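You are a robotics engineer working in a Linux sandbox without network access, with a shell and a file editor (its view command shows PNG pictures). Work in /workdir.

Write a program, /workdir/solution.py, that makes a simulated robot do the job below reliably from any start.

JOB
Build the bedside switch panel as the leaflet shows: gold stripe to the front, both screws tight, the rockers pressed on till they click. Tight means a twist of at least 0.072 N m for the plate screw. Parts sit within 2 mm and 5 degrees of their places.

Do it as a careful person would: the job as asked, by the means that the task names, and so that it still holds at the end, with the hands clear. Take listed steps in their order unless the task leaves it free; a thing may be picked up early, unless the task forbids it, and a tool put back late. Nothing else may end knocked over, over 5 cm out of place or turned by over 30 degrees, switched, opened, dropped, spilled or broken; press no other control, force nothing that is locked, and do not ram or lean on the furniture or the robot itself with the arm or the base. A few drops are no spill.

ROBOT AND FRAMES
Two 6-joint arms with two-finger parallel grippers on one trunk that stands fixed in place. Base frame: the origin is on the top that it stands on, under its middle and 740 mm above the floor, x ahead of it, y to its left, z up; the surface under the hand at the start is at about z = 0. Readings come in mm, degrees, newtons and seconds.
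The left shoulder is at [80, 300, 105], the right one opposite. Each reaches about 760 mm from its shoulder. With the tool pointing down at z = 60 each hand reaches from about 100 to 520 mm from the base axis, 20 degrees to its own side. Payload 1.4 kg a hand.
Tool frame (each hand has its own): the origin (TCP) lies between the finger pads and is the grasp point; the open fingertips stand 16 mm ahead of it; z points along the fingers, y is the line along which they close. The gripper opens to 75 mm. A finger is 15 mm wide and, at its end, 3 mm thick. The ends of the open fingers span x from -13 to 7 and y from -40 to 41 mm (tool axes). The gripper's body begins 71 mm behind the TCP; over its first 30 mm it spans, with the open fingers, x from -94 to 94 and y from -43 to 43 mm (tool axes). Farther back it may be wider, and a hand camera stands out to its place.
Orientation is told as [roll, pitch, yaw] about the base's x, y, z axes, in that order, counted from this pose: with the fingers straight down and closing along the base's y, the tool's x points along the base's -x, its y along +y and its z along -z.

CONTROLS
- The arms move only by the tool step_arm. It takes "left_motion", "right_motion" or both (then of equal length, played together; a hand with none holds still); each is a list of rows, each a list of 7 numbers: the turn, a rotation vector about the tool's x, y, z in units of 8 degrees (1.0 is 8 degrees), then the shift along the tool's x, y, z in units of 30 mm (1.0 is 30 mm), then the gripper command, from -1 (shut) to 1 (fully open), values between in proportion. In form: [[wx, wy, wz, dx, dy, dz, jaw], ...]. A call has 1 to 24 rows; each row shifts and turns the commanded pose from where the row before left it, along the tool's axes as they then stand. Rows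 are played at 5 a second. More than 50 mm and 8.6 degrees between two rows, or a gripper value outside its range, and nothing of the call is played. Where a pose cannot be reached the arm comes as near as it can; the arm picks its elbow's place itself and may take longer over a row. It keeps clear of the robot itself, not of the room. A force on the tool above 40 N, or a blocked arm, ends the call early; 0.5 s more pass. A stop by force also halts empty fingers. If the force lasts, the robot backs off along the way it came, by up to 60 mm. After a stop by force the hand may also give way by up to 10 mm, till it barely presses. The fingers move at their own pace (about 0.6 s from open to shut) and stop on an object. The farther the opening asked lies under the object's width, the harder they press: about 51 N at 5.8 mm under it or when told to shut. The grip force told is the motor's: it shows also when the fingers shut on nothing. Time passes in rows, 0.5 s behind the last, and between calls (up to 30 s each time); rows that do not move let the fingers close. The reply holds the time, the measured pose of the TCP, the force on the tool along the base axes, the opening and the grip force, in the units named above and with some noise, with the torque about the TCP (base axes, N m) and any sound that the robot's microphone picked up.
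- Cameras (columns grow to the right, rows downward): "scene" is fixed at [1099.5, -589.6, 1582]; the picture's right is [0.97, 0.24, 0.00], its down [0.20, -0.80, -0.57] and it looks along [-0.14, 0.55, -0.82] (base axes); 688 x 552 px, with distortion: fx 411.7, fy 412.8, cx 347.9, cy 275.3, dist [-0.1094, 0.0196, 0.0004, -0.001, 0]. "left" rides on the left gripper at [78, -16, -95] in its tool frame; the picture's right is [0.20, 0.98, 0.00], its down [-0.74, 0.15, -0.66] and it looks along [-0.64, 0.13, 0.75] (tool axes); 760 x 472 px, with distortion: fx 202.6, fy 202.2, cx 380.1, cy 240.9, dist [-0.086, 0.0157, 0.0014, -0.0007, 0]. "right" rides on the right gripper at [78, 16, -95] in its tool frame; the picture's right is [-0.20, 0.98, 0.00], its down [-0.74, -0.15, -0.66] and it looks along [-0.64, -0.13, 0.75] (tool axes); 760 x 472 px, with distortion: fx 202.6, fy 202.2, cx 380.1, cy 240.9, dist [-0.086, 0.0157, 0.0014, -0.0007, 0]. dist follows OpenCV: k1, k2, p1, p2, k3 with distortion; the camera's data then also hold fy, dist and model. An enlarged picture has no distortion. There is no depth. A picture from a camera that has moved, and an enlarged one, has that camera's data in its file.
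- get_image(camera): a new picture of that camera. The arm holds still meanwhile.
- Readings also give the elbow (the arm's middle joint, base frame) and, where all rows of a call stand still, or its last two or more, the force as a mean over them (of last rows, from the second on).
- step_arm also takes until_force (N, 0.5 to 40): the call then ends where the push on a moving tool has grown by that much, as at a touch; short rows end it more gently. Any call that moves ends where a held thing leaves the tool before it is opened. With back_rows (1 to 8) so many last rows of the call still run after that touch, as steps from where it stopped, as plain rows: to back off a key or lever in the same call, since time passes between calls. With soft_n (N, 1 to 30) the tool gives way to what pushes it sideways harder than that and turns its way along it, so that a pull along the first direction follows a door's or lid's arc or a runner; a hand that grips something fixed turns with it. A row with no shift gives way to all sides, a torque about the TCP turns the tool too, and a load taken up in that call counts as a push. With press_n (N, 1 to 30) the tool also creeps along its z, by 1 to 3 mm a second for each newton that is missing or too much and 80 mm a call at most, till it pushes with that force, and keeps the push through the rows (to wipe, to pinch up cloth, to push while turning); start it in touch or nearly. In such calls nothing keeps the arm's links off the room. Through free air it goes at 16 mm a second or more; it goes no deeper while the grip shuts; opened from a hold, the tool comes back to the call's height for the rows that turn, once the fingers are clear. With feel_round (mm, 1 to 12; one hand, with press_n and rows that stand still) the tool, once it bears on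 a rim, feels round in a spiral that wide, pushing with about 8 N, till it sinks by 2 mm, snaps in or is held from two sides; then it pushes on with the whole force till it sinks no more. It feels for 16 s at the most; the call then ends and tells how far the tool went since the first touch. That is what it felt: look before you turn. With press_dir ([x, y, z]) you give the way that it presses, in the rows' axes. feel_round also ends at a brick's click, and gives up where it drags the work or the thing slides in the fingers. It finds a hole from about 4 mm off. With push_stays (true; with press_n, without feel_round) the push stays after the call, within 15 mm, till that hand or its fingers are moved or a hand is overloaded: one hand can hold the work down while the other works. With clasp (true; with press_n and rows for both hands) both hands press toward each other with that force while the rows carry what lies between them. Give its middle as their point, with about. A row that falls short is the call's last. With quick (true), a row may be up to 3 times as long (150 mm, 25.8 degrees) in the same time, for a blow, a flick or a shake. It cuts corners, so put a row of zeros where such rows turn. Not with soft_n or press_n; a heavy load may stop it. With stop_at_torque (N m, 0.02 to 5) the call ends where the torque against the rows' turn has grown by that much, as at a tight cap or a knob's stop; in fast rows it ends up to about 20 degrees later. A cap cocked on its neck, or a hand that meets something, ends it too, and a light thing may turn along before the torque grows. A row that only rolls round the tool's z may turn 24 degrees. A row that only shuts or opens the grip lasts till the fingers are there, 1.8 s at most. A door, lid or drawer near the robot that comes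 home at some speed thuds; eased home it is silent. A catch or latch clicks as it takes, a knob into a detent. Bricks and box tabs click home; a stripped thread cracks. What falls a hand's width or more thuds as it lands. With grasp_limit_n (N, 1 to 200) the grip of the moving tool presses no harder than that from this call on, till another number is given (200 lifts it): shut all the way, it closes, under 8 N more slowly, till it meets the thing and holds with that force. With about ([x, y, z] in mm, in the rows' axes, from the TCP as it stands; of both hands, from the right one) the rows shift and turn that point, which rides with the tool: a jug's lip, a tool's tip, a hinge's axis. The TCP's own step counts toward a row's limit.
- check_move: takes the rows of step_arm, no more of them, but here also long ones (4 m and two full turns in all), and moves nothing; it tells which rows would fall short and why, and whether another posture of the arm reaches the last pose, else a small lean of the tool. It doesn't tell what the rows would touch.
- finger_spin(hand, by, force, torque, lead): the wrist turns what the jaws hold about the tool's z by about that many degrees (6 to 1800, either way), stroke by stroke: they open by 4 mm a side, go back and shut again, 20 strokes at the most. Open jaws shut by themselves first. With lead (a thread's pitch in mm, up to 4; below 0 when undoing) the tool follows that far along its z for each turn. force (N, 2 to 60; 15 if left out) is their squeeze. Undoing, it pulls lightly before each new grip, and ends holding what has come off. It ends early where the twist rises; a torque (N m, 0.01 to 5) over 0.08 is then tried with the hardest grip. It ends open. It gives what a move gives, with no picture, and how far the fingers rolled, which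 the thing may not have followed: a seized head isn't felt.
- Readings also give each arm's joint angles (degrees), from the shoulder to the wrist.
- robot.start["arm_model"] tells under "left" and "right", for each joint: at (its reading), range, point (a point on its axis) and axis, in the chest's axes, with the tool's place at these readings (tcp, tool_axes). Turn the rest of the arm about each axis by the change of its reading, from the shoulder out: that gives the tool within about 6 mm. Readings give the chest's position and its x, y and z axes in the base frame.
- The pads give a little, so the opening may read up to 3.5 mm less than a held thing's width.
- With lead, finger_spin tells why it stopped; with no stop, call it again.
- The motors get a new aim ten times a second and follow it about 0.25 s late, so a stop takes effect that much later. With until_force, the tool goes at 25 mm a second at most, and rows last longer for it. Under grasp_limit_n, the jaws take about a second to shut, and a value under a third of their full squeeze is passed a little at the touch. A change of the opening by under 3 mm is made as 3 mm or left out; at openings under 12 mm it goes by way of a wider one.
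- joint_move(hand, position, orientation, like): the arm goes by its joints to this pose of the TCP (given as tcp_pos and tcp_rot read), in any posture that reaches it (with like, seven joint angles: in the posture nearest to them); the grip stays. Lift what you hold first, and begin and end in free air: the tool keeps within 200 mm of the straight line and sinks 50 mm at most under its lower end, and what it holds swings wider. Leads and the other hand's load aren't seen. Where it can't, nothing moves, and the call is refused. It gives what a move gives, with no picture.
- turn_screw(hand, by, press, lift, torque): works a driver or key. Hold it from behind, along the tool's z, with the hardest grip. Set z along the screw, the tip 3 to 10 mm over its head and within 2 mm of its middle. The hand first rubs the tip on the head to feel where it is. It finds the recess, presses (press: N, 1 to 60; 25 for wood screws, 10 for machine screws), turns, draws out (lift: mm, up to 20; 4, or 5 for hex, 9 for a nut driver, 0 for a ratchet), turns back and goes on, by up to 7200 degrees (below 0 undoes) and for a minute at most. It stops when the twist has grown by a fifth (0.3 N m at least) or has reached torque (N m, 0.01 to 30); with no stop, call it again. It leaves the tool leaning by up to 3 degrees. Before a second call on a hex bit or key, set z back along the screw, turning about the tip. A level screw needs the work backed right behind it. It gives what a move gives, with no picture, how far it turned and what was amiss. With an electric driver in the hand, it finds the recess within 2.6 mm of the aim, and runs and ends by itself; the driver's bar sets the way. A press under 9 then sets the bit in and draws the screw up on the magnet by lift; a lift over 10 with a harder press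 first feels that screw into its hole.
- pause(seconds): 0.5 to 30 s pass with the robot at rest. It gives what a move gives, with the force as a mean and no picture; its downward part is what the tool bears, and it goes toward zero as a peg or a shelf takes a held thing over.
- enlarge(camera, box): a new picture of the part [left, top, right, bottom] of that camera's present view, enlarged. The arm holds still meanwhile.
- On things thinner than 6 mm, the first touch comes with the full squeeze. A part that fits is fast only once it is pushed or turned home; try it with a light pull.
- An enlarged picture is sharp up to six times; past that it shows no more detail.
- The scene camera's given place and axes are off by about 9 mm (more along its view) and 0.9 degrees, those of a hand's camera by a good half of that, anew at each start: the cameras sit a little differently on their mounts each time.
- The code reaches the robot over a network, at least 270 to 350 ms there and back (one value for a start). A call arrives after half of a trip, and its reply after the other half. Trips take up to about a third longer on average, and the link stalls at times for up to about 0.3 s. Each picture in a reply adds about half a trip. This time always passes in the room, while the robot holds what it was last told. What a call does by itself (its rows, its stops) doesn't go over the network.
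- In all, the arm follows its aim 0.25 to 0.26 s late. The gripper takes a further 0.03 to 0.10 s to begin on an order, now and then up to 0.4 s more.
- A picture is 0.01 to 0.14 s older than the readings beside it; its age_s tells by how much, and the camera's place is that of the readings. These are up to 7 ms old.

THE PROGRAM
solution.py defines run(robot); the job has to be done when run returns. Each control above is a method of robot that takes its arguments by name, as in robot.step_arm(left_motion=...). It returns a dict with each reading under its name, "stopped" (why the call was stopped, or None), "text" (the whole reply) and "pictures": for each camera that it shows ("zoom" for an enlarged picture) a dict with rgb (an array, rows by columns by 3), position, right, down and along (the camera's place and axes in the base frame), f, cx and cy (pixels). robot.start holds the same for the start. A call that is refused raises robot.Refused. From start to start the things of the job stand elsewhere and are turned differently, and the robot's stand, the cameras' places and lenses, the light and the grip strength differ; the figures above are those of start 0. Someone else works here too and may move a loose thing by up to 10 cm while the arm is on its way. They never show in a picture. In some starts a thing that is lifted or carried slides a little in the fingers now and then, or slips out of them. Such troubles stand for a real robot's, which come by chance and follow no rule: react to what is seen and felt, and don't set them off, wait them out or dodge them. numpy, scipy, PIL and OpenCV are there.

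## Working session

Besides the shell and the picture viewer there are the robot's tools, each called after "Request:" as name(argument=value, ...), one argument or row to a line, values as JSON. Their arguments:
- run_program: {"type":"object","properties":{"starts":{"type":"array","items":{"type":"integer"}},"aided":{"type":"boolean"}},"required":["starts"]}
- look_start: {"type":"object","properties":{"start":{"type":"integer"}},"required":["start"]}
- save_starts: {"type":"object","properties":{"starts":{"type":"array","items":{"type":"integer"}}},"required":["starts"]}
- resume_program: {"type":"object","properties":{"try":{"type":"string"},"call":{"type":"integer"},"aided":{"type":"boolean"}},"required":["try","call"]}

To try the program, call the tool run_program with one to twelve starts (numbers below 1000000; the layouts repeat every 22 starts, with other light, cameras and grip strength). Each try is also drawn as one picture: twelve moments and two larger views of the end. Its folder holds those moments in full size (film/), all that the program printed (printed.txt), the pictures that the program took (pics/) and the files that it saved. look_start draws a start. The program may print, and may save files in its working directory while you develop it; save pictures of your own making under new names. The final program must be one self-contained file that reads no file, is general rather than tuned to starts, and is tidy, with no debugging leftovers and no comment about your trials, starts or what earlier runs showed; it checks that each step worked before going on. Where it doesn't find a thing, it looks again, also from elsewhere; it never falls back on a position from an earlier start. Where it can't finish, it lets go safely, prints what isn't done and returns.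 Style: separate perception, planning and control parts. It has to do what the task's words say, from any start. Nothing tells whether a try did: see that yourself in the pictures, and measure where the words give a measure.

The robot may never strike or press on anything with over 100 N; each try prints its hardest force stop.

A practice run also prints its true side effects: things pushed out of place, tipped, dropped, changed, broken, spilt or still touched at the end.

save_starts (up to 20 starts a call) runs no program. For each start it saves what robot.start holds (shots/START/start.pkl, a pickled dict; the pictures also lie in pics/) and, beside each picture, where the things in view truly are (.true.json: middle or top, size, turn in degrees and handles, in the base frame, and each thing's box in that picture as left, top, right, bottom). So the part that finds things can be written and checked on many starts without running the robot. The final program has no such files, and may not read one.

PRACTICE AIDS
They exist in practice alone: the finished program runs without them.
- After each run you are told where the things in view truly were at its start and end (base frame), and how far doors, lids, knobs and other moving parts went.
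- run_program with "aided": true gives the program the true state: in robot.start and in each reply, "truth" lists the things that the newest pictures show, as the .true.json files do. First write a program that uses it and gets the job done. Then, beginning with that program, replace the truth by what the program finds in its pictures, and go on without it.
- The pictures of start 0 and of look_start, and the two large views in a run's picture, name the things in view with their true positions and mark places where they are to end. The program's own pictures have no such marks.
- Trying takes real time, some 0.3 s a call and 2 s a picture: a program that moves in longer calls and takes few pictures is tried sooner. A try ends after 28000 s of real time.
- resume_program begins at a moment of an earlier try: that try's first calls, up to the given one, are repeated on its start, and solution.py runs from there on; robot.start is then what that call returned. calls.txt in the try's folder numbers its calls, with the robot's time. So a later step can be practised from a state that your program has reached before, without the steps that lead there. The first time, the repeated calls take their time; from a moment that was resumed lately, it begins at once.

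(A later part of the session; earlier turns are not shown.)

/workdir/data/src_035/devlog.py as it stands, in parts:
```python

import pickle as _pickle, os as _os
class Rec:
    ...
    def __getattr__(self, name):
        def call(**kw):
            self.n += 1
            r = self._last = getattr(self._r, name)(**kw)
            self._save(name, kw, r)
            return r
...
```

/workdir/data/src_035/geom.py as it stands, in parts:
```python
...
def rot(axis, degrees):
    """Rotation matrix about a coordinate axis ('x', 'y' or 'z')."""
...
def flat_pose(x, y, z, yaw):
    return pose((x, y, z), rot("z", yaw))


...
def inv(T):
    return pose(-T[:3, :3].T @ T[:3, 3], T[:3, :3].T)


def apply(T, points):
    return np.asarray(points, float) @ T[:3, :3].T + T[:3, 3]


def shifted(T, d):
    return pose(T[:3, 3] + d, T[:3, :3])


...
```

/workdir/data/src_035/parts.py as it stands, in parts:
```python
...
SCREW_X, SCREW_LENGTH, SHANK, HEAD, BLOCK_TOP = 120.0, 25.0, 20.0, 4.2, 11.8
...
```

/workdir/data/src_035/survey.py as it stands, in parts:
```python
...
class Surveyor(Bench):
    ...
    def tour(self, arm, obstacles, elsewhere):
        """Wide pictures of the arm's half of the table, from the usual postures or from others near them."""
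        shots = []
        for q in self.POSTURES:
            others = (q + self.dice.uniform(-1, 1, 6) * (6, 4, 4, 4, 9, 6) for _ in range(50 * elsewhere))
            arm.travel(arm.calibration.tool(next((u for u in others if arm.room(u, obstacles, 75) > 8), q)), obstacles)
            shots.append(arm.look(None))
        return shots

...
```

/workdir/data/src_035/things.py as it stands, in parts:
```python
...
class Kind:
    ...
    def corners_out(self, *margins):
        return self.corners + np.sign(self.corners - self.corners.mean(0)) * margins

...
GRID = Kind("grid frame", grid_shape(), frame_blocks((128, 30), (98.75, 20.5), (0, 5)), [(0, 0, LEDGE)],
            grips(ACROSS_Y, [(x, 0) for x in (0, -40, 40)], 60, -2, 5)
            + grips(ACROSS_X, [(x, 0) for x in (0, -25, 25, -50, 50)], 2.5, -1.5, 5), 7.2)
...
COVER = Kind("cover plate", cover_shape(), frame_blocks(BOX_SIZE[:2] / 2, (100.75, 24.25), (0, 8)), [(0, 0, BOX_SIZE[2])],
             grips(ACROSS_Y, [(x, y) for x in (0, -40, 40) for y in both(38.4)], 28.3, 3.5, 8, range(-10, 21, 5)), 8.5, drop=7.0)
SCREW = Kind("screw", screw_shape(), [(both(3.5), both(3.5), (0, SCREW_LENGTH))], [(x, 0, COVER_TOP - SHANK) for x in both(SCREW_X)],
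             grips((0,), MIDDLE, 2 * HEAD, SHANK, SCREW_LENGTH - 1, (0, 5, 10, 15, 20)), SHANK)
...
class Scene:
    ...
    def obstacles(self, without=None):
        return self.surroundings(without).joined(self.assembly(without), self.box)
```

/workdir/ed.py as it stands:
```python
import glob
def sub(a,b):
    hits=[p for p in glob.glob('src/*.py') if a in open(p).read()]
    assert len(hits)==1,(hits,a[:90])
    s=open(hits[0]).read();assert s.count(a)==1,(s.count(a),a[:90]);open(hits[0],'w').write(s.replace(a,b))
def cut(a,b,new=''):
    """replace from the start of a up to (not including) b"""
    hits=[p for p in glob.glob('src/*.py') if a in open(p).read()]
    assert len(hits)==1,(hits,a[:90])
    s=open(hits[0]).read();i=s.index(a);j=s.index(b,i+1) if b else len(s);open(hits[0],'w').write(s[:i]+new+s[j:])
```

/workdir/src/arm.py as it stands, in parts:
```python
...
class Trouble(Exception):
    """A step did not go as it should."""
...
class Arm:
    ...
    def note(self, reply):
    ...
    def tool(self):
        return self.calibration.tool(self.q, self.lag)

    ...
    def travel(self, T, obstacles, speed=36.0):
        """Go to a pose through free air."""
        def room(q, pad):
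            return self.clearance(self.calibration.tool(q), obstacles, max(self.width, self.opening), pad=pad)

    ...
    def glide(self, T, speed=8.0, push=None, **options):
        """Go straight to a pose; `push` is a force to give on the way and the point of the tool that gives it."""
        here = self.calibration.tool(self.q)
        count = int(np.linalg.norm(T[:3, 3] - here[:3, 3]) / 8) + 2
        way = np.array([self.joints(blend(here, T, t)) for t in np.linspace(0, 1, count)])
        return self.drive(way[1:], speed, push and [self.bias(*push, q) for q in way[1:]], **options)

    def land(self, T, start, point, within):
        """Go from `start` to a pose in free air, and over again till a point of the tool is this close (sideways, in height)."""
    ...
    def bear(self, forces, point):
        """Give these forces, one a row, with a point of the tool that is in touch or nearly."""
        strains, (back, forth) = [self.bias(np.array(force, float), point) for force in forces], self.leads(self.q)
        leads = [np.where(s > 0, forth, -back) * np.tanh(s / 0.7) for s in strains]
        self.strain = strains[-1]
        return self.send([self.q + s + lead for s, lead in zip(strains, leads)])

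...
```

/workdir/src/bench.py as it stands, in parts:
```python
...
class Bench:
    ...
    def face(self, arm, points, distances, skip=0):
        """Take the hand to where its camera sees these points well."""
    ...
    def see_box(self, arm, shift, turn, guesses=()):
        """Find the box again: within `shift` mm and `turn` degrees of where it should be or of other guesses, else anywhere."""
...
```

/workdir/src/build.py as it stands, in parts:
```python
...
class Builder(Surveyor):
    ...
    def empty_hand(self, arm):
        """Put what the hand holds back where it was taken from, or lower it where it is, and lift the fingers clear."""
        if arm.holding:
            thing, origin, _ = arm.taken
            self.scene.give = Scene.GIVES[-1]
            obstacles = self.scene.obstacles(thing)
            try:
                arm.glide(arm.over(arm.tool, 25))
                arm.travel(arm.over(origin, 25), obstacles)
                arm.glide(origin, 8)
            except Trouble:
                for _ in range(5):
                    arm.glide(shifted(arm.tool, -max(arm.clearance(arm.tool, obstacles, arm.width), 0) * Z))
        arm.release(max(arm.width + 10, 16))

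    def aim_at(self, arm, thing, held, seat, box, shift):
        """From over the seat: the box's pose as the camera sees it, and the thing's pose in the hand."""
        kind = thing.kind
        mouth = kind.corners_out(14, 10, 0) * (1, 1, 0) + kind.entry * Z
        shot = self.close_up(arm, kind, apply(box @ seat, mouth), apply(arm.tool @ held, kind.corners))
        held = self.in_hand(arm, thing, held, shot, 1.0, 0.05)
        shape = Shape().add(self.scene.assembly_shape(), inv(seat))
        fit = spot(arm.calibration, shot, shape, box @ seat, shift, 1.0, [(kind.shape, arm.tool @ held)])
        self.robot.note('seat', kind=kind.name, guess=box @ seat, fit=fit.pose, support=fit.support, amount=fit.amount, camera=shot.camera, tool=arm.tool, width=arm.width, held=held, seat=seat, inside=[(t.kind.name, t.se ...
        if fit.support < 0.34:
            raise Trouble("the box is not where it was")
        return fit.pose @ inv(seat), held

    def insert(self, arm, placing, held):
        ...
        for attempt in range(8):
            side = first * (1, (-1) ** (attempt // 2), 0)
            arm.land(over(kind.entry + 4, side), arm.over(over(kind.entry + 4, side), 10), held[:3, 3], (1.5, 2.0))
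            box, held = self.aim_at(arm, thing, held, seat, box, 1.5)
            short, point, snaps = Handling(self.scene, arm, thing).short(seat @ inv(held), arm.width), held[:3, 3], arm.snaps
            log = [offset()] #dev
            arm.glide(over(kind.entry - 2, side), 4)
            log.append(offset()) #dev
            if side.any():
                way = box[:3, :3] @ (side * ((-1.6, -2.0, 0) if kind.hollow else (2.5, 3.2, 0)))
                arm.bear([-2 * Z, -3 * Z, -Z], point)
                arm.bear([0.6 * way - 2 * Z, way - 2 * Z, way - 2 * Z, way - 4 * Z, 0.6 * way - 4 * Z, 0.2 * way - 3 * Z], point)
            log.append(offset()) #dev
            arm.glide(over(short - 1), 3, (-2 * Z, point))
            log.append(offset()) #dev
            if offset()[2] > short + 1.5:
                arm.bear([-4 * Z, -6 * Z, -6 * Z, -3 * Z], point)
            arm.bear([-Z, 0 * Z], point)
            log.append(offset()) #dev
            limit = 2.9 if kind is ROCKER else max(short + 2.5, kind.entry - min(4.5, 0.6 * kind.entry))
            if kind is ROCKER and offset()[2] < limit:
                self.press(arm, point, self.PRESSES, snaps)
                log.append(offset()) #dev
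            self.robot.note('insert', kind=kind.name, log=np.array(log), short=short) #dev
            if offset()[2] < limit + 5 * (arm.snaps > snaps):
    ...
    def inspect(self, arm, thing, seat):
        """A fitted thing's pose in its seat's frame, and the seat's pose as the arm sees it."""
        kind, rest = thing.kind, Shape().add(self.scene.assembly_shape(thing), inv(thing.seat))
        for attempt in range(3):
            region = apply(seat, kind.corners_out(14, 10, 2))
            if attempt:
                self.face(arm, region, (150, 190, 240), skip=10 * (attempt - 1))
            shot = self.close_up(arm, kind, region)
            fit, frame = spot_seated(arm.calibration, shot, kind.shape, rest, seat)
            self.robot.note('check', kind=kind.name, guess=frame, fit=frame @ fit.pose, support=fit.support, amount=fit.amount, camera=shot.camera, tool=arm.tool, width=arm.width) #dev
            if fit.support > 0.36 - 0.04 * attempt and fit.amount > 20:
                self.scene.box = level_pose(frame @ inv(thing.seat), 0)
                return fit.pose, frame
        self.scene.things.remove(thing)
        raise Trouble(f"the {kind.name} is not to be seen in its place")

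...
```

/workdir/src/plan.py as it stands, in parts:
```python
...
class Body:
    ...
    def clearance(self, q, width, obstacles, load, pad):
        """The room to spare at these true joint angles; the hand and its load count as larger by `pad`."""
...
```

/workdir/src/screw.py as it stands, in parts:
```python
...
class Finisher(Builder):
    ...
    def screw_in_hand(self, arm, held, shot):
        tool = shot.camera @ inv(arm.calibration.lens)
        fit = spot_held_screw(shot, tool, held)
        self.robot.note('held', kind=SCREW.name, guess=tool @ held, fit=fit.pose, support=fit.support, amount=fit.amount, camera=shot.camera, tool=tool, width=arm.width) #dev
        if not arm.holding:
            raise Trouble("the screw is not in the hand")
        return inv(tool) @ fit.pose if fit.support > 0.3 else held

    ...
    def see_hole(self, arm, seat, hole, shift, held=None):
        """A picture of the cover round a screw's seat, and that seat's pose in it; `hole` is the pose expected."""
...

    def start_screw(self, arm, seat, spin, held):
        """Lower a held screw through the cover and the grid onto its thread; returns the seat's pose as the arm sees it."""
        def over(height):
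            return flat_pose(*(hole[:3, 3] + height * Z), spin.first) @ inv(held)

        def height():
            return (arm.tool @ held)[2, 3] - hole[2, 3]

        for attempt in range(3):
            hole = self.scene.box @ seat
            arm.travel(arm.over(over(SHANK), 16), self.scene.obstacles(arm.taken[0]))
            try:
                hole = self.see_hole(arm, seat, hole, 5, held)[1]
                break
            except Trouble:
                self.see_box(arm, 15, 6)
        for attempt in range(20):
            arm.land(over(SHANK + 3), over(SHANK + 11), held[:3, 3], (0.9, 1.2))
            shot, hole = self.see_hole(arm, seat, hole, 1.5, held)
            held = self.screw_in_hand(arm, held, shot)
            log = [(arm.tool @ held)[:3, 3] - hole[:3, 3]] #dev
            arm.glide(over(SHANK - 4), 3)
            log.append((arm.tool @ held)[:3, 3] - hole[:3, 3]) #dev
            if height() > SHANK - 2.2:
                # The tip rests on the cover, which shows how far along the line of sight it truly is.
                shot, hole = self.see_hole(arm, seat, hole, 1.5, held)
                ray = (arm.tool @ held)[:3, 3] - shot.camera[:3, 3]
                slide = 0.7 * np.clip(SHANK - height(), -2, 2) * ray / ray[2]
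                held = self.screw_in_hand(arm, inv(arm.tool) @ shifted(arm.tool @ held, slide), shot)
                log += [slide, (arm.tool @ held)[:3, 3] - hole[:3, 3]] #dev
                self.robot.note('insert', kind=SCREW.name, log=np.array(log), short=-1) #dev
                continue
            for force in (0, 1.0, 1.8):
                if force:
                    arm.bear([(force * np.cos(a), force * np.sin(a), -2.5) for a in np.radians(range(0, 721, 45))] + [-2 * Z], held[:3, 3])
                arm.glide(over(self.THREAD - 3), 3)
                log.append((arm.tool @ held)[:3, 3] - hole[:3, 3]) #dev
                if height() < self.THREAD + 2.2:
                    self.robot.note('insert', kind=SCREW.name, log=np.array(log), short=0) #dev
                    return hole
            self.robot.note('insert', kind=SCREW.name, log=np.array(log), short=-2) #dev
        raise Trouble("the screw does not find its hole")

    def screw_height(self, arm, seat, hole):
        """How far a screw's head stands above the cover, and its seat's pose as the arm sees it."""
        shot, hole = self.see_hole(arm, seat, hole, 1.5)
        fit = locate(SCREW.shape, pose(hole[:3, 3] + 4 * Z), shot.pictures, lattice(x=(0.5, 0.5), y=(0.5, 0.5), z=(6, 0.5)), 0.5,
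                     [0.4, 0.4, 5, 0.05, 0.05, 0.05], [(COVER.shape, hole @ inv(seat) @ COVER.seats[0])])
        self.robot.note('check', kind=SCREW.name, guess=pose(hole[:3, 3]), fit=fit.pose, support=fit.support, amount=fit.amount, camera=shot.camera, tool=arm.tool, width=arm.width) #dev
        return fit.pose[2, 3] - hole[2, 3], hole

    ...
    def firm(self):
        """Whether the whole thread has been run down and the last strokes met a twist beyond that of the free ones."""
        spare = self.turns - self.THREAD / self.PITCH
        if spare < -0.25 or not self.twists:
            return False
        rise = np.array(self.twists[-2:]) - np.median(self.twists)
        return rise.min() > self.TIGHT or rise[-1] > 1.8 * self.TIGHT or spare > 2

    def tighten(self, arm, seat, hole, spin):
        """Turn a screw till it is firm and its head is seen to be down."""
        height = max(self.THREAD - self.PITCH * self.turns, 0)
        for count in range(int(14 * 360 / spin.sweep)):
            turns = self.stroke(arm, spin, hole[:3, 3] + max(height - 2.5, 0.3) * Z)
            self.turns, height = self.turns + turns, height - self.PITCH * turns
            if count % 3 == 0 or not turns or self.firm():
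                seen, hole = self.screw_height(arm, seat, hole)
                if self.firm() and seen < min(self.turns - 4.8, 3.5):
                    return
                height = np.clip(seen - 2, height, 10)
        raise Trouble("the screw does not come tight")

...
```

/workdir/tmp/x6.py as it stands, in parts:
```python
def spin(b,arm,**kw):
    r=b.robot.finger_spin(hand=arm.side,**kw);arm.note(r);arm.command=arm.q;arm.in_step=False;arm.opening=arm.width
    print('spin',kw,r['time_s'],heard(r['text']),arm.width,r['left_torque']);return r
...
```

View /workdir/runs/035_start44/film.png

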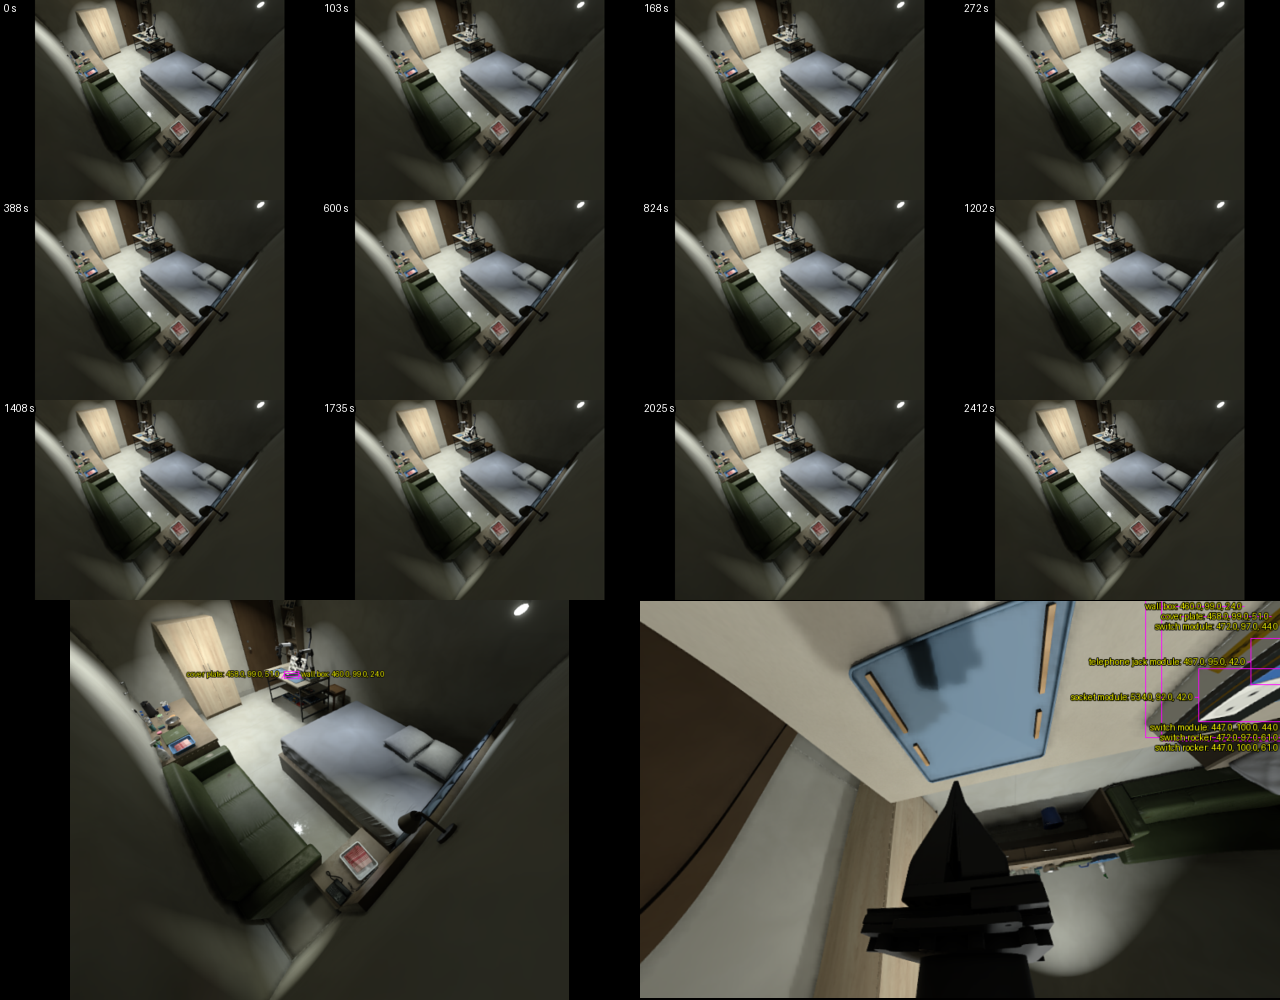

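```bash
cd /workdir && cat > tmp/e41.py <<'E'
from ed import *
sub("""            arm.travel(arm.calibration.tool(next((u for u in others if arm.room(u, obstacles, 75) > 8), q)), obstacles)
""","""            poses = (T for T in map(arm.calibration.tool, others) if arm.clearance(T, obstacles, 75) > 8)
            arm.travel(next(poses, arm.calibration.tool(q)), obstacles)
""")
# D
sub("""            if side.any():
                way = box[:3, :3] @ (side * ((-1.6, -2.0, 0) if kind.hollow else (2.5, 3.2, 0)))
                arm.bear([-2 * Z, -3 * Z, -Z], point)
                arm.bear([0.6 * way - 2 * Z, way - 2 * Z, way - 2 * Z, way - 4 * Z, 0.6 * way - 4 * Z, 0.2 * way - 3 * Z], point)
""","""            if side.any():
                arm.bear([-2 * Z, -3 * Z, -Z], point)
                for strength in (1, 1.7, 2.4):
                    way = strength * box[:3, :3] @ (side * ((-1.6, -2.0, 0) if kind.hollow else (2.5, 3.2, 0)))
                    arm.bear([0.6 * way - 2 * Z, way - 2 * Z, way - 2 * Z, way - 4 * Z, 0.6 * way - 4 * Z, 0.2 * way - 3 * Z], point)
                    if not kind.hollow or offset() @ side < 1 or offset()[2] < 2.6:
                        break
                    log.append(offset()) #dev
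""")
# E
sub("""        if fit.support < 0.34:
            raise Trouble("the box is not where it was")""","""        if fit.support < 0.34 or np.hypot(*(fit.pose - box @ seat)[:2, 3]) > 7.5:
            raise Trouble("the box is not where it was")""")
sub("""            region = apply(seat, kind.corners_out(14, 10, 2))
            if attempt:
                self.face(""","""            if attempt == 1 and kind not in (GRID, COVER):
                self.see_box(arm, 20, 8)
                seat = self.scene.box @ thing.seat
            region = apply(seat, kind.corners_out(14, 10, 2))
            if attempt:
                self.face(""")
# G
cut("    def start_screw(self","    def screw_height",'''    def start_screw(self, arm, seat, spin, held):
        """Bring a held screw to its thread, if need be after finding the box anew; returns the seat's pose as the arm sees it."""
        for attempt in range(4):
            try:
                return self.lower_screw(arm, seat, spin, held)
            except Trouble as trouble:
                print(self.robot.n, trouble) #dev
                if not arm.holding or attempt == 3:
                    raise
                arm.glide(arm.over(arm.tool, 25))
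                self.see_box(arm, 15, 6)

    def lower_screw(self, arm, seat, spin, held):
        """Lower a held screw through the cover and the grid."""
        def over(height, aside=(0, 0)):
            return flat_pose(*(hole[:3, 3] + (*aside, height)), spin.first) @ inv(held)

        def offset():
            return (arm.tool @ held - hole)[:3, 3]

        hole, rests = self.scene.box @ seat, 0
        arm.travel(arm.over(over(SHANK), 16), self.scene.obstacles(arm.taken[0]))
        hole = self.see_hole(arm, seat, hole, 5, held)[1]
        for attempt in range(12):
            aside = rot("z", 137 * rests)[:2, 0] * np.clip(0.5 * rests - 1, 0, 2.5)
            arm.land(over(SHANK + 3, aside), over(SHANK + 11, aside), held[:3, 3], (0.9, 1.2))
            shot, hole = self.see_hole(arm, seat, hole, 1.5, held)
            held = self.screw_in_hand(arm, held, shot)
            log = [offset()] #dev
            arm.glide(over(SHANK - 4, aside), 3)
            log.append(offset()) #dev
            if offset()[2] > SHANK - 2.2:
                # The tip rests on the cover, which shows how far along the line of sight it truly is.
                shot, hole = self.see_hole(arm, seat, hole, 1.5, held)
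                ray = (arm.tool @ held - shot.camera)[:3, 3]
                slide = 0.7 * np.clip(SHANK - offset()[2], -2, 2) * ray / ray[2]
                held, rests = self.screw_in_hand(arm, inv(arm.tool) @ shifted(arm.tool @ held, slide), shot), rests + 1
                log += [slide, offset()] #dev
                self.robot.note('insert', kind=SCREW.name, log=np.array(log), short=-1) #dev
                continue
            for trial in range(4):
                if trial == 2:
                    arm.bear([rot("z", angle) @ (1.8, 0, -2.5) for angle in range(0, 721, 45)] + [-2 * Z], held[:3, 3])
                elif trial:
                    aside = np.clip(aside - 0.7 * offset()[:2], -2.5, 2.5)
                    arm.glide(over(offset()[2] + 3, aside), 3)
                arm.glide(over(self.THREAD - 3, aside), 3)
                log.append(offset()) #dev
                if offset()[2] < self.THREAD + 2.2:
                    self.robot.note('insert', kind=SCREW.name, log=np.array(log), short=0) #dev
                    return hole
            self.robot.note('insert', kind=SCREW.name, log=np.array(log), short=-2) #dev
        raise Trouble("the screw does not find its hole")

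''')
sub("""            except Trouble as trouble:
                print(self.robot.n, trouble) #dev
""","""            except Trouble:
                print(self.robot.n, sys.exc_info()[1]) #dev
""")
sub("""        rise = np.array(self.twists[-2:]) - np.median(self.twists)
        return rise.min() > self.TIGHT or rise[-1] > 1.8 * self.TIGHT or spare > 2""",
"""        return min(self.twists[-2:]) - np.median(self.twists) > self.TIGHT or spare > 2""")
sub("""        height = max(self.THREAD - self.PITCH * self.turns, 0)
""","""        height, misses = max(self.THREAD - self.PITCH * self.turns, 0), 0
""")
sub("""            self.turns, height = self.turns + turns, height - self.PITCH * turns
""","""            self.turns, height, misses = self.turns + turns, height - self.PITCH * turns, 0 if turns else misses + 1
            if misses > 4:
                break
""")
sub("import pickle as _pickle, os as _os","import pickle as _pickle, os as _os, sys")
sub("""            self.n += 1
""","""            self.n += 1
            if self.n > 1500: print('CAP'); raise KeyboardInterrupt
""")
E
./py tmp/e41.py && sed -n 1,30p src/geom.py && grep -n "^# [A-Z]" src/*.py | cut -c1-150 && cat lint.py
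```

```text
import heapq
import itertools
import time

import cv2
import numpy as np
from scipy import ndimage
from scipy.optimize import least_squares
from scipy.spatial import ConvexHull
from scipy.spatial.transform import Rotation

# ======================================================================================
# Geometry and kinematics (mm and degrees; poses are 4 x 4 matrices)
# ======================================================================================

DOWN = np.diag([-1.0, 1.0, -1.0])
X, Y, Z = np.eye(3)


def unit(v):
    return v / (np.linalg.norm(v, axis=-1, keepdims=True) + 1e-12)


def dot(a, b):
    return np.einsum("...i,...i->...", a, b)


def rot(axis, degrees):
    """Rotation matrix about a coordinate axis ('x', 'y' or 'z')."""
    c, s = np.cos(np.radians(degrees)), np.sin(np.radians(degrees))
src/arm.py:4:# Control: one arm with its camera
src/bench.py:4:# Control: looking at the box and moving it
src/build.py:4:# Control: taking the parts up and fitting them
src/find.py:4:# Perception: finding the things on the table
src/find.py:7:# For each kind: a hue (red and blue against green, as logarithms) and the x's, y's and z at which it shows.
src/geom.py:13:# Geometry and kinematics (mm and degrees; poses are 4 x 4 matrices)
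src/job.py:4:# The job
src/job.py:7:# Stations for the box: its yaw and its gaps to two of the yard's fences, each with the play allowed.
src/job.py:13:# The leaflet's steps: the kind of part, which of its seats, the arm and the station.
src/parts.py:4:# The things of the job (origin in the middle of the underside, front toward -y)
src/plan.py:4:# Planning: clearance, grasps and paths
src/screw.py:4:# Control: the screws
src/survey.py:4:# Control: getting to know the arms and the table
src/vision.py:4:# Perception: pictures, edge models and fitting
import ast,builtins,symtable,sys,re,collections
src=open(sys.argv[1] if len(sys.argv)>1 else 'solution.py').read();top=symtable.symtable(src,'s','exec')
G={s.get_name() for s in top.get_symbols() if s.is_assigned() or s.is_imported() or s.is_namespace()}|set(dir(builtins))
def walk(t):
    for s in t.get_symbols():
        if s.is_global() and s.is_referenced() and s.get_name() not in G: print('undefined',s.get_name(),'in',t.get_name())
        if t.get_type()=='function' and s.is_local() and s.is_assigned() and not s.is_referenced() and not s.get_name().startswith('_') and not any(s.get_name() in c.get_identifiers() for c in t.get_children()) and '-v' in sys.argv: print('unused local',s.get_name(),t.get_name())
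    for c in t.get_children(): walk(c)
walk(top)
tree=ast.parse(src);defs={n.name for n in ast.walk(tree) if isinstance(n,(ast.FunctionDef,ast.ClassDef))}
attrs={n.attr for n in ast.walk(tree) if isinstance(n,ast.Attribute) and isinstance(n.ctx,ast.Store)}|defs|{n.id for n in ast.walk(tree) if isinstance(n,ast.Name) and isinstance(n.ctx,ast.Store) and n.id.isupper()}
for n in ast.walk(tree):
    if isinstance(n,ast.Attribute) and isinstance(n.value,ast.Name) and n.value.id in('self','arm','scene','kind','thing','job','placing','spin','grip') and n.attr not in attrs: print('no attr',n.value.id,n.attr,n.lineno)
words=collections.Counter(re.findall(r'\w+',src))
print('used once:',[w for w in sorted(attrs|G-set(dir(builtins))) if words[w]==1])
```

```bash
cd /workdir && cat src/geom.py | sed -n 30,180p; grep -n "time\.\|heapq\|least_squares\|on_level\|tilt_of" src/*.py | cut -c1-140
```

```text
    c, s = np.cos(np.radians(degrees)), np.sin(np.radians(degrees))
    i, j = {"x": (1, 2), "y": (2, 0), "z": (0, 1)}[axis]
    R = np.eye(3)
    R[i, i], R[i, j], R[j, i], R[j, j] = c, -s, s, c
    return R


def from_rotvec(degrees):
    return cv2.Rodrigues(np.radians(np.asarray(degrees, float)))[0]


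def rotvec(R):
    return np.degrees(Rotation.from_matrix(R[:3, :3]).as_rotvec())


def pose(p=(0, 0, 0), R=None):
    T = np.eye(4)
    T[:3, 3] = p
    if R is not None:
        T[:3, :3] = R
    return T


def flat_pose(x, y, z, yaw):
    return pose((x, y, z), rot("z", yaw))


def level_pose(T, z):
    """T laid flat at this height."""
    return flat_pose(*T[:2, 3], z, yaw_of(T))


def inv(T):
    return pose(-T[:3, :3].T @ T[:3, 3], T[:3, :3].T)


def apply(T, points):
    return np.asarray(points, float) @ T[:3, :3].T + T[:3, 3]


def shifted(T, d):
    return pose(T[:3, 3] + d, T[:3, :3])


def yaw_of(T):
    return np.degrees(np.arctan2(T[1, 0] - T[0, 1], T[0, 0] + T[1, 1]))


def tilt_of(T):
    return np.degrees(np.arccos(np.clip(abs(T[2, 2]), 0, 1)))


def wrap(degrees, period=360.0):
    return (degrees + period / 2) % period - period / 2


def twist(T):
    """Shift and rotation vector of a pose, as six numbers."""
    return np.r_[T[:3, 3], rotvec(T)]


def from_twist(v):
    return pose(v[:3], from_rotvec(v[3:]))


def blend(A, B, t):
    """The pose at fraction t of the straight way from A to B."""
    turn = rotvec(A[:3, :3].T @ B[:3, :3])
    return pose(A[:3, 3] + t * (B[:3, 3] - A[:3, 3]), A[:3, :3] @ from_rotvec(t * turn))


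def spread(a, b, step):
    count = int(np.ceil(np.linalg.norm(np.subtract(b, a)) / step)) + 1
    return np.linspace(a, b, max(count, 2))


def reading_pose(position, angles):
    return pose(position, rot("z", angles[2]) @ rot("y", angles[1]) @ rot("x", angles[0]) @ DOWN)


def reading_angles(T):
    return Rotation.from_matrix(T[:3, :3] @ DOWN).as_euler("xyz", degrees=True)


class Kinematics:
    """One arm: base turn, shoulder, elbow, wrist pitch, wrist swing and tool roll."""

    LOW = np.array([-148.0, -88.0, 2.0, -88.0, 2.0, -118.0])
    HIGH = np.array([173.0, 118.0, 175.0, 88.0, 178.0, 118.0])
    MASSES = np.array([0.0, 1.5, 1.0, 0.35, 0.0, 0.7])
    SHOULDER = (20.0, 105.0)
    UPPER, FORE, WRIST, HAND, OFFSET = 264.0, (245.0, 60.0), 74.0, 166.3, 44.0

    def __init__(self, side):
        self.sign = 1.0 if side == "left" else -1.0
        self.base = np.array([60.0, 300.0 * self.sign, 0.0])

    def frames(self, q):
        """Point and axis of each joint, and the tool's pose."""
        s = self.sign
        R1 = rot("z", -s * q[0])
        R2 = R1 @ rot("y", q[1])
        R3 = R2 @ rot("y", q[2] - 90)
        R4 = R3 @ rot("y", q[3] - 90)
        R5 = R4 @ rot("x", s * (q[4] - 90))
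        R6 = R5 @ rot("z", s * q[5])
        p2 = self.base + R1 @ [self.SHOULDER[0], 0, self.SHOULDER[1]]
        p3 = p2 + R2[:, 2] * self.UPPER
        p4 = p3 + R3 @ [self.FORE[0], 0, self.FORE[1]]
        p5 = p4 - R4[:, 2] * self.WRIST
        tcp = p5 + R6 @ [-self.OFFSET, 0, -self.HAND]
        points = np.array([self.base, p2, p3, p4, p5, p5])
        axes = np.array([-s * R1[:, 2], R1[:, 1], R1[:, 1], R1[:, 1], s * R4[:, 0], s * R5[:, 2]])
        return points, axes, pose(tcp, R6 @ DOWN)

    def forward(self, q):
        return self.frames(q)[2]

    def gravity(self, q):
        """Rough torque of the links' weight on each joint, in N m."""
        points, axes, tool = self.frames(q)
        centres = np.array([points[1], (points[1] + 2 * points[2]) / 3, (points[2] + 2 * points[3]) / 3,
                            points[4], points[4], apply(tool, (-38, 0, -100))])
        pulls = np.cumsum((self.MASSES[:, None] * centres)[::-1], 0)[::-1] - np.cumsum(self.MASSES[::-1])[::-1, None] * points
        return dot(np.cross(pulls, (0, 0, -0.00981)), axes)

    def inverse(self, T):
        """Joint angles (elbow up) and the reach left over in mm, negative when out of reach."""
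        s = self.sign
        x, z = T[:3, 0], T[:3, 2]
        p5 = T[:3, 3] - self.OFFSET * x - self.HAND * z - self.base
        heading = np.arctan2(p5[1], p5[0])
        out = np.array([np.cos(heading), np.sin(heading), 0.0])
        side = np.array([-out[1], out[0], 0.0])
        lean = np.arctan2(z @ out, -z[2])
        swing = np.arcsin(np.clip(z @ side, -1, 1))
        axis5 = np.cos(lean) * out + [0, 0, np.sin(lean)]
        roll = np.arctan2(np.cross(axis5, -x) @ -z, axis5 @ -x)
        r = p5 @ out - self.WRIST * np.sin(lean) - self.SHOULDER[0]
        h = p5[2] + self.WRIST * np.cos(lean) - self.SHOULDER[1]
        fore, span = np.hypot(*self.FORE), np.hypot(r, h)
        bend = np.arccos(np.clip((span ** 2 - self.UPPER ** 2 - fore ** 2) / (2 * self.UPPER * fore), -1, 1))
        q2 = np.arctan2(r, h) - np.arctan2(fore * np.sin(bend), self.UPPER + fore * np.cos(bend))
        q3 = bend + np.arctan2(self.FORE[1], self.FORE[0])
        q = np.degrees([-s * heading, q2, q3, np.pi - lean - q2 - q3, np.pi / 2 + s * swing, s * roll])
        return q, self.UPPER + fore - span

    def margin(self, T):
        """Room left at this pose, in degrees, to the nearest joint limit or the stretched elbow."""
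        q, spare = self.inverse(T)
        return min((q - self.LOW).min(), (self.HIGH - q).min(), (spare - 8.0) * 0.7)
src/devlog.py:12:        _pickle.dump((self.n, name, kw, d, time.time()), self._f); self._f.flush()
src/devlog.py:14:        _pickle.dump((self.n, 'note:' + what, kw, {}, time.time()), self._f); self._f.flush()
src/geom.py:1:import heapq
src/geom.py:8:from scipy.optimize import least_squares
src/geom.py:78:def tilt_of(T):
src/vision.py:43:    def on_level(self, uv, z):
```

```bash
cd /workdir && cat src/vision.py
```

```text
# ======================================================================================
# Perception: pictures, edge models and fitting
# ======================================================================================


class Picture:
    """A picture with its lens. `told` is the camera's pose as read, `pose` as best known."""

    def __init__(self, data):
        self.rgb = np.ascontiguousarray(data["rgb"])
        self.size = np.array(self.rgb.shape[1::-1])
        self.focal = np.array([data["f"], data.get("fy", data["f"])], float)
        self.centre = np.array([data["cx"], data["cy"]], float)
        self.dist = np.array(data.get("dist", np.zeros(5)), float)
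        u, _, vt = np.linalg.svd(np.array([data["right"], data["down"], data["along"]], float).T)
        self.told = pose(data["position"], u @ vt)
        self.pose = self.told
        self.hidden_by = []
        self.smooth = cv2.GaussianBlur(self.rgb.astype(np.float32), (0, 0), 0.7)
        self._maps = {}

    def project(self, points):
        """Pixels of base-frame points; far outside the picture for points behind the lens."""
        c = (np.asarray(points, float) - self.pose[:3, 3]) @ self.pose[:3, :3]
        depth = np.maximum(c[..., 2], 1e-3)
        x, y = c[..., 0] / depth, c[..., 1] / depth
        if self.dist.any():
            k1, k2, p1, p2, _ = self.dist
            r2 = np.minimum(x * x + y * y, 12.0)
            gain = 1 + r2 * (k1 + k2 * r2)
            x, y = x * gain + 2 * p1 * x * y + p2 * (r2 + 2 * x * x), y * gain + p1 * (r2 + 2 * y * y) + 2 * p2 * x * y
        return np.clip(np.stack([x, y], -1) * self.focal + self.centre, -2e4, 2e4)

    def rays(self, uv):
        """Base-frame directions through these pixels."""
        K = np.array([[self.focal[0], 0, self.centre[0]], [0, self.focal[1], self.centre[1]], [0, 0, 1]])
        stop = (cv2.TERM_CRITERIA_COUNT, 30, 0)
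        xy = cv2.undistortPointsIter(np.asarray(uv, float).reshape(-1, 1, 2), K, self.dist, None, None, stop)[:, 0]
        return unit(np.c_[xy, np.ones(len(xy))] @ self.pose[:3, :3].T)

    def on_level(self, uv, z):
        d = self.rays(uv)
        return self.pose[:3, 3] + d * ((z - self.pose[2, 3]) / np.minimum(d[:, 2:], -1e-3))

    def inside(self, uv, rim=3):
        return ((uv >= rim) & (uv <= self.size - 1 - rim)).all(-1)

    def read(self, uv):
        """Colours at an array of pixels."""
        flat = np.asarray(uv, np.float32).reshape(-1, 2)
        rows = np.resize(flat, (-(-len(flat) // 1024), 1024, 2))
        values = cv2.remap(self.smooth, rows, None, cv2.INTER_LINEAR, borderMode=cv2.BORDER_REPLICATE)
        return values.reshape(-1, 3)[:len(flat)].reshape(np.shape(uv)[:-1] + (3,))

    def open_view(self, points):
        """Which points lie in the part of a hand camera's whole view that the hand leaves free."""
        uv = self.project(points)
        return self.inside(uv, 8) & (uv[..., 1] < 215 + np.maximum(np.abs(uv[..., 0] - self.centre[0]) - 150, 0))

    def clear(self, points, others=()):
        """Which points lie in the picture with nothing known in front of them."""
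        ok = self.inside(self.project(points))
        for shape, T in list(self.hidden_by) + list(others):
            back = inv(T)
            ok[ok] = ~shape.hides(apply(back, points[ok]), apply(back, self.pose[:3, 3]))
        return ok

    def edge_maps(self, spread):
        """Edge strength (0 to 1) for each of 12 directions, widened by `spread` pixels."""
        if spread not in self._maps:
            shrink = max(1, spread // 2)
            img = cv2.resize(self.smooth, None, fx=1 / shrink, fy=1 / shrink, interpolation=cv2.INTER_AREA)
            gx, gy = (cv2.Sobel(img, cv2.CV_32F, i, 1 - i, scale=0.125) for i in (1, 0))
            xx, xy, yy = (cv2.blur(dot(a, b), (3, 3)) for a, b in ((gx, gx), (gx, gy), (gy, gy)))
            level = cv2.blur(img.mean(2), (5, 5)) + 25.0
            reach = max(1, round(spread / shrink))
            maps = []
            for a in np.arange(12) * np.pi / 12:
                c, s = np.cos(a), np.sin(a)
                across = np.sqrt(np.maximum(c * c * xx + 2 * c * s * xy + s * s * yy, 0))
                along = np.sqrt(np.maximum(s * s * xx - 2 * c * s * xy + c * c * yy, 0))
                g = (np.maximum(across - 1.8 * along, 0) / level).astype(np.float32)
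                g = cv2.dilate(g / (g + 0.06), np.ones((2 * reach - 1,) * 2, np.uint8))
                maps.append(np.pad(cv2.GaussianBlur(g, (0, 0), 0.6 * reach), 1))
            self._maps[spread] = shrink, np.array(maps)
        return self._maps[spread]


class Shape:
    """A thing's edges and the convex solids that hide what lies behind them."""

    def __init__(self):
        self.edges = np.zeros((0, 14))
        self.solids = []
        self.corners = np.zeros((0, 3))

    def line(self, a, b, n1, n2=None, fillet=0.0, weight=1.0):
        """An edge between faces with these normals; a painted line has only one."""
        row = np.r_[a, b, n1, n1 if n2 is None else n2, fillet, weight]
        self.edges = np.vstack([self.edges, row])
        return self

    def solid(self, points):
        points = np.asarray(points, float)
        planes = np.unique(ConvexHull(points).equations.round(5), axis=0)
        self.solids.append(planes)
        self.corners = np.vstack([self.corners, points])
        return self

    def cuboid(self, xs, ys, zs):
        return self.solid([[x, y, z] for x in xs for y in ys for z in zs])

    def rim(self, xs, ys, z, face=Z, out=1, fillet=0.0, weight=1.0, gap=0.5):
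        """A level rectangle of edges: out is 1 round a block, -1 round an opening, 0 for paint."""
        for side, y in zip((-1, 1), ys):
            self.line((xs[0] + gap, y, z), (xs[1] - gap, y, z), face, side * out * Y if out else None, fillet, weight)
        for side, x in zip((-1, 1), xs):
            self.line((x, ys[0] + gap, z), (x, ys[1] - gap, z), face, side * out * X if out else None, fillet, weight)
        return self

    def block(self, xs, ys, zs, fillet=0.0, corner=None, weight=1.0, foot=0.3, filled=True):
        corner = fillet if corner is None else corner
        self.rim(xs, ys, zs[1], Z, 1, fillet, weight, corner + 0.5)
        if foot:
            self.rim(xs, ys, zs[0], -Z, 1, 0.0, weight * foot, corner + 0.5)
        if zs[1] - zs[0] > 2 * fillet + 3:
            for i, x in zip((-1, 1), xs):
                for j, y in zip((-1, 1), ys):
                    self.line((x, y, zs[0] + 0.5), (x, y, zs[1] - fillet - 0.5), i * X, j * Y, corner, weight)
        return self.cuboid(xs, ys, zs) if filled else self

    def circle(self, centre, radius, face=Z, out=0, fillet=0.0, weight=1.0, count=16):
        for a in np.arange(count) * 2 * np.pi / count:
            radial, along = np.array([np.cos(a), np.sin(a), 0]), np.array([-np.sin(a), np.cos(a), 0])
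            middle, half = centre + radius * radial, along * radius * np.pi / count * 0.7
            self.line(middle - half, middle + half, face, out * radial if out else None, fillet, weight)
        return self

    def rod(self, x, y, zs, radius, weight=1.0):
        """An upright cylinder, seen by its two outlines."""
        for a, b in (zs, zs[::-1]):
            self.line((x, y, a), (x, y, b), np.zeros(3), None, radius, weight)
        ring = [(x + radius * np.cos(a), y + radius * np.sin(a)) for a in np.arange(8) * np.pi / 4]
        return self.solid([(*p, z) for p in ring for z in zs])

    def add(self, other, T=np.eye(4), weight=1.0):
        """Join another shape, standing at pose T in this one's frame."""
        e, R = other.edges, T[:3, :3]
        if weight:
            moved = np.c_[apply(T, e[:, 0:3]), apply(T, e[:, 3:6]), e[:, 6:9] @ R.T, e[:, 9:12] @ R.T,
                          e[:, 12], e[:, 13] * weight]
            self.edges = np.vstack([self.edges, moved])
        for planes in other.solids:
            normals = planes[:, :3] @ R.T
            self.solids.append(np.c_[normals, planes[:, 3] - normals @ T[:3, 3]])
        self.corners = np.vstack([self.corners, apply(T, other.corners)])
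        return self

    def lopsided(self):
        """The shape with only those edges that a half turn does not bring onto others."""
        middles = (self.edges[:, 0:3] + self.edges[:, 3:6]) / 2
        apart = np.linalg.norm(middles[:, None] - middles * (-1, -1, 1), axis=2).min(1)
        shape = Shape().add(self)
        shape.edges = self.edges[apart > 0.1]
        return shape

    def hides(self, points, eye, slack=0.12):
        """Whether the way from each point to the eye leads through a solid."""
        hidden = np.zeros(len(points), bool)
        for planes in self.solids:
            start = points @ planes[:, :3].T + planes[:, 3] + slack
            rate = (eye - points) @ planes[:, :3].T
            t = -start / np.where(np.abs(rate) < 1e-9, 1e-9, rate)
            enter = np.where(rate < 0, t, 0).max(1, initial=0)
            leave = np.where(rate >= 0, t, 1).min(1, initial=1)
            hidden |= enter < leave
        return hidden

    def outline(self, index, fraction, eye):
        """Points, directions and weights of edge samples as they show from the eye."""
        e = self.edges[index]
        n1, n2, fillet = e[:, 6:9], e[:, 9:12], e[:, 12:13]
        along = unit(e[:, 3:6] - e[:, 0:3])
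        points = e[:, 0:3] + fraction[:, None] * (e[:, 3:6] - e[:, 0:3])
        view = unit(eye - points)
        f1, f2 = dot(n1, view), dot(n2, view)
        is_rod, is_paint = ~n1.any(1), dot(n1, n2) > 0.99
        crease = (np.minimum(f1, f2) > 0) & ~is_paint
        sideways = unit(np.cross(along, view))
        sideways *= np.where(is_rod | (dot(sideways, n1 + n2) > 0), 1, -1)[:, None]
        bulge = np.where(crease[:, None], unit(n1 + n2), sideways)
        points = points + fillet * (bulge - (n1 + n2))
        weight = e[:, 13] * (is_rod | (np.maximum(f1, f2) > 0.08)) * np.where(crease & (fillet[:, 0] > 0.4), 0.25, 1)
        return points, along, weight, points + fillet * (n1 + n2 + is_rod[:, None] * 0.1 * bulge) * 0.6

    def samples(self, T, pic, step, others=()):
        """Edge samples about `step` pixels apart that the picture shows of this shape at pose T."""
        a, b = self.edges[:, 0:3], self.edges[:, 3:6]
        distance = np.linalg.norm(apply(T, (a + b) / 2) - pic.pose[:3, 3], axis=1)
        length = np.linalg.norm(b - a, axis=1) * pic.focal[0] / np.maximum(distance, 60)
        count = np.clip(np.round(length / step), 1, 200).astype(int)
        index = np.repeat(np.arange(len(a)), count)
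        fraction = (np.arange(len(index)) - np.repeat(np.cumsum(count) - count, count) + 0.5) / count[index]
        eye = apply(inv(T), pic.pose[:3, 3])
        _, _, weight, outer = self.outline(index, fraction, eye)
        ok = weight > 0
        ok[ok] = pic.clear(apply(T, outer[ok]), others)
        ok[ok] = ~self.hides(outer[ok], eye)
        return index[ok], fraction[ok], np.minimum(length / step, 1)[index[ok]]


class Trace:
    """The visible edge samples of a shape in one picture."""

    def __init__(self, shape, T, pic, step=6.0, others=()):
        self.pic = pic
        self.index, self.fraction, share = shape.samples(T, pic, step, others)
        local, along, weight, _ = shape.outline(self.index, self.fraction, apply(inv(T), pic.pose[:3, 3]))
        self.points, self.weight = apply(T, local), weight * share
        self.uv = pic.project(self.points)
        self.slope = np.stack([pic.project(self.points + 0.1 * a) - self.uv for a in np.eye(3)], -1) * 10
        tangent = unit(np.einsum("nij,nj->ni", self.slope, along @ T[:3, :3].T))
        self.normal = np.c_[-tangent[:, 1], tangent[:, 0]]

    def motion(self, centre):
        """Pixel motion (n x 2 x 6) for shifts in mm and turns in degrees about the centre."""
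        turn = np.cross((self.points - centre)[:, None, :], self.slope) * np.pi / 180
        return np.concatenate([self.slope, turn], 2)

    def peaks(self, reach, keep=4):
        """Offsets along the normals, and strengths from 0 to 1, of the picture's edges near each sample."""
        steps = np.arange(-reach - 2, reach + 3)
        line = self.uv[:, None] + steps[:, None] * self.normal[:, None]
        tangent = np.c_[self.normal[:, 1], -self.normal[:, 0]][:, None]
        colours = sum(self.pic.read(line + t * tangent) for t in (-2, -1, 0, 1, 2)) / 5
        slope = np.linalg.norm(colours[:, 2:] - colours[:, :-2], axis=2) / 2
        level = ndimage.uniform_filter1d(colours.mean(2), 5, axis=1)[:, 2:-2] + 25.0
        before, here, after = slope[:, :-2], slope[:, 1:-1], slope[:, 2:]
        strength = np.maximum(here - 0.8, 0) / level * ((here > before) & (here >= after))
        strength *= self.pic.inside(line[:, 2:-2], 1)
        offset = steps[2:-2] + 0.5 * (before - after) / np.minimum(before - 2 * here + after, -1e-6)
        best = np.argsort(-strength, axis=1)[:, :keep]
        strength = np.take_along_axis(strength, best, 1)
        return np.take_along_axis(offset, best, 1), strength / (strength + 0.05)


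PINNED = [0.02] * 3 + [0.01] * 3


class Fit:
    """A fitted pose, its covariance (shift, then turn, base axes) and the share of edges that were found."""

    def __init__(self, T, covariance, support, amount):
        self.pose, self.covariance, self.support, self.amount = T, covariance, support, amount


def nudged(T, v):
    """T shifted, and turned about its own origin, along the base axes."""
    return pose(T[:3, 3] + v[:3], from_rotvec(v[3:]) @ T[:3, :3])


def difference(T, T0):
    return np.r_[T[:3, 3] - T0[:3, 3], rotvec(T[:3, :3] @ T0[:3, :3].T)]


def refine(shape, T, pics, sigma, others=(), prior=None, reach=0.0):
    """Pull a shape's pose onto the edges, from up to `reach` mm off. sigma says how far it may lie from the prior."""
    prior = T if prior is None else prior
    sigma = np.asarray(sigma, float)
    stiffness = np.diag(sigma ** -2.0) if sigma.ndim == 1 else np.linalg.inv(sigma)
    normal, support, amount = stiffness, 0.0, 0.0
    scale = max(pic.focal[0] / max(np.linalg.norm(T[:3, 3] - pic.pose[:3, 3]), 120) for pic in pics)
    finest = max(1.0, 0.17 * scale)
    for width in np.geomspace(max(4 * finest, 0.6 * reach * scale), finest, 3):
        traces = [t for t in (Trace(shape, T, p, 6.0, others) for p in pics) if len(t.uv)]
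        if not traces:
            break
        offsets, strengths = map(np.vstack, zip(*(t.peaks(int(2.5 * width) + 1) for t in traces)))
        J = np.vstack([np.einsum("ni,nij->nj", t.normal, t.motion(T[:3, 3])) for t in traces])
        weight = np.concatenate([t.weight for t in traces])
        away, v = difference(T, prior), np.zeros(6)
        for w in np.linspace(width, 0.65 * width, 6):
            misfit = offsets - (J @ v)[:, None]
            belief = strengths * np.exp(-0.5 * (misfit / w) ** 2)
            belief /= belief.sum(1, keepdims=True) + 0.3
            trust = weight * belief.sum(1) / (6.0 * w * w)
            target = (belief * offsets).sum(1) / (belief.sum(1) + 1e-9)
            normal = J.T @ (J * trust[:, None]) + stiffness
            v = np.linalg.solve(normal, J.T @ (trust * target) - stiffness @ away)
        T = nudged(T, v)
        hit = (strengths * np.exp(-0.5 * ((offsets - (J @ v)[:, None]) / (1.2 * finest)) ** 2)).max(1)
        support, amount = weight @ hit / weight.sum(), weight.sum()
    return Fit(T, np.linalg.inv(normal), support, amount)


def support_at(shape, T, pics, others=()):
    """The share of a shape's edges that the pictures show with it at just this pose."""
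    return refine(shape, T, pics, PINNED, others).support


def lattice(**ranges):
    """All combinations of offsets; each of x, y, z, roll, pitch, yaw is given as (reach, step)."""
    axes = []
    for name in ("x", "y", "z", "roll", "pitch", "yaw"):
        reach, step = ranges.get(name, (0, 1))
        n = int(np.ceil(reach / step - 1e-6))
        axes.append(np.arange(-n, n + 1) * step)
    return np.stack(np.meshgrid(*axes, indexing="ij"), -1).reshape(-1, 6)


def score_offsets(shape, T, pics, offsets, blur, others=(), most=260):
    """How well the shape's edges meet the pictures' edges, for each small offset from T; blur in mm."""
    total, amount = np.zeros(len(offsets)), 1e-6
    for pic in pics:
        trace = Trace(shape, T, pic, 8.0, others)
        if len(trace.uv) < 4:
            continue
        pick = np.linspace(0, len(trace.uv) - 1, min(most, len(trace.uv))).astype(int)
        scale = np.median(np.linalg.norm(trace.slope, axis=(1, 2))) / np.sqrt(2)
        shrink, maps = pic.edge_maps(int(np.clip(round(blur * scale), 1, 10)))
        motion = (trace.motion(T[:3, 3])[pick] / shrink).astype(np.float32)
        uv = ((trace.uv[pick] + 0.5) / shrink + 1).astype(np.float32)
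        turn = np.round(np.arctan2(trace.normal[pick, 1], trace.normal[pick, 0]) * 12 / np.pi).astype(int) % 12
        weight = trace.weight[pick] * len(trace.uv) / len(pick)
        for i in range(0, len(offsets), 4000):
            chunk = offsets[i:i + 4000].astype(np.float32)
            u = np.clip(uv[:, 0] + chunk @ motion[:, 0].T, 0, maps.shape[2] - 1).astype(int)
            v = np.clip(uv[:, 1] + chunk @ motion[:, 1].T, 0, maps.shape[1] - 1).astype(int)
            total[i:i + 4000] += maps[turn, v, u] @ weight
        amount += weight.sum()
    return total / amount


def best_apart(offsets, scores, count, apart):
    """Indices of the best-scoring offsets that lie at least `apart` (six numbers) from one another."""
    scores, chosen = scores.copy(), []
    while len(chosen) < count and np.isfinite(scores.max()):
        chosen.append(int(scores.argmax()))
        scores[(np.abs(offsets - offsets[chosen[-1]]) <= apart).all(1)] = -np.inf
    return chosen


def locate(shape, T, pics, offsets, blur, sigma, others=(), tries=3):
    """Search the offsets round T, refine the best few and return the best fit."""
    scores = score_offsets(shape, T, pics, offsets, blur, others)
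    apart = np.r_[[1.6 * blur] * 3, [4.0] * 3]
    fits = [refine(shape, nudged(T, offsets[i]), pics, sigma, others, T, blur)
            for i in best_apart(offsets, scores, tries, apart)]
    return max(fits, key=lambda fit: fit.support)
```

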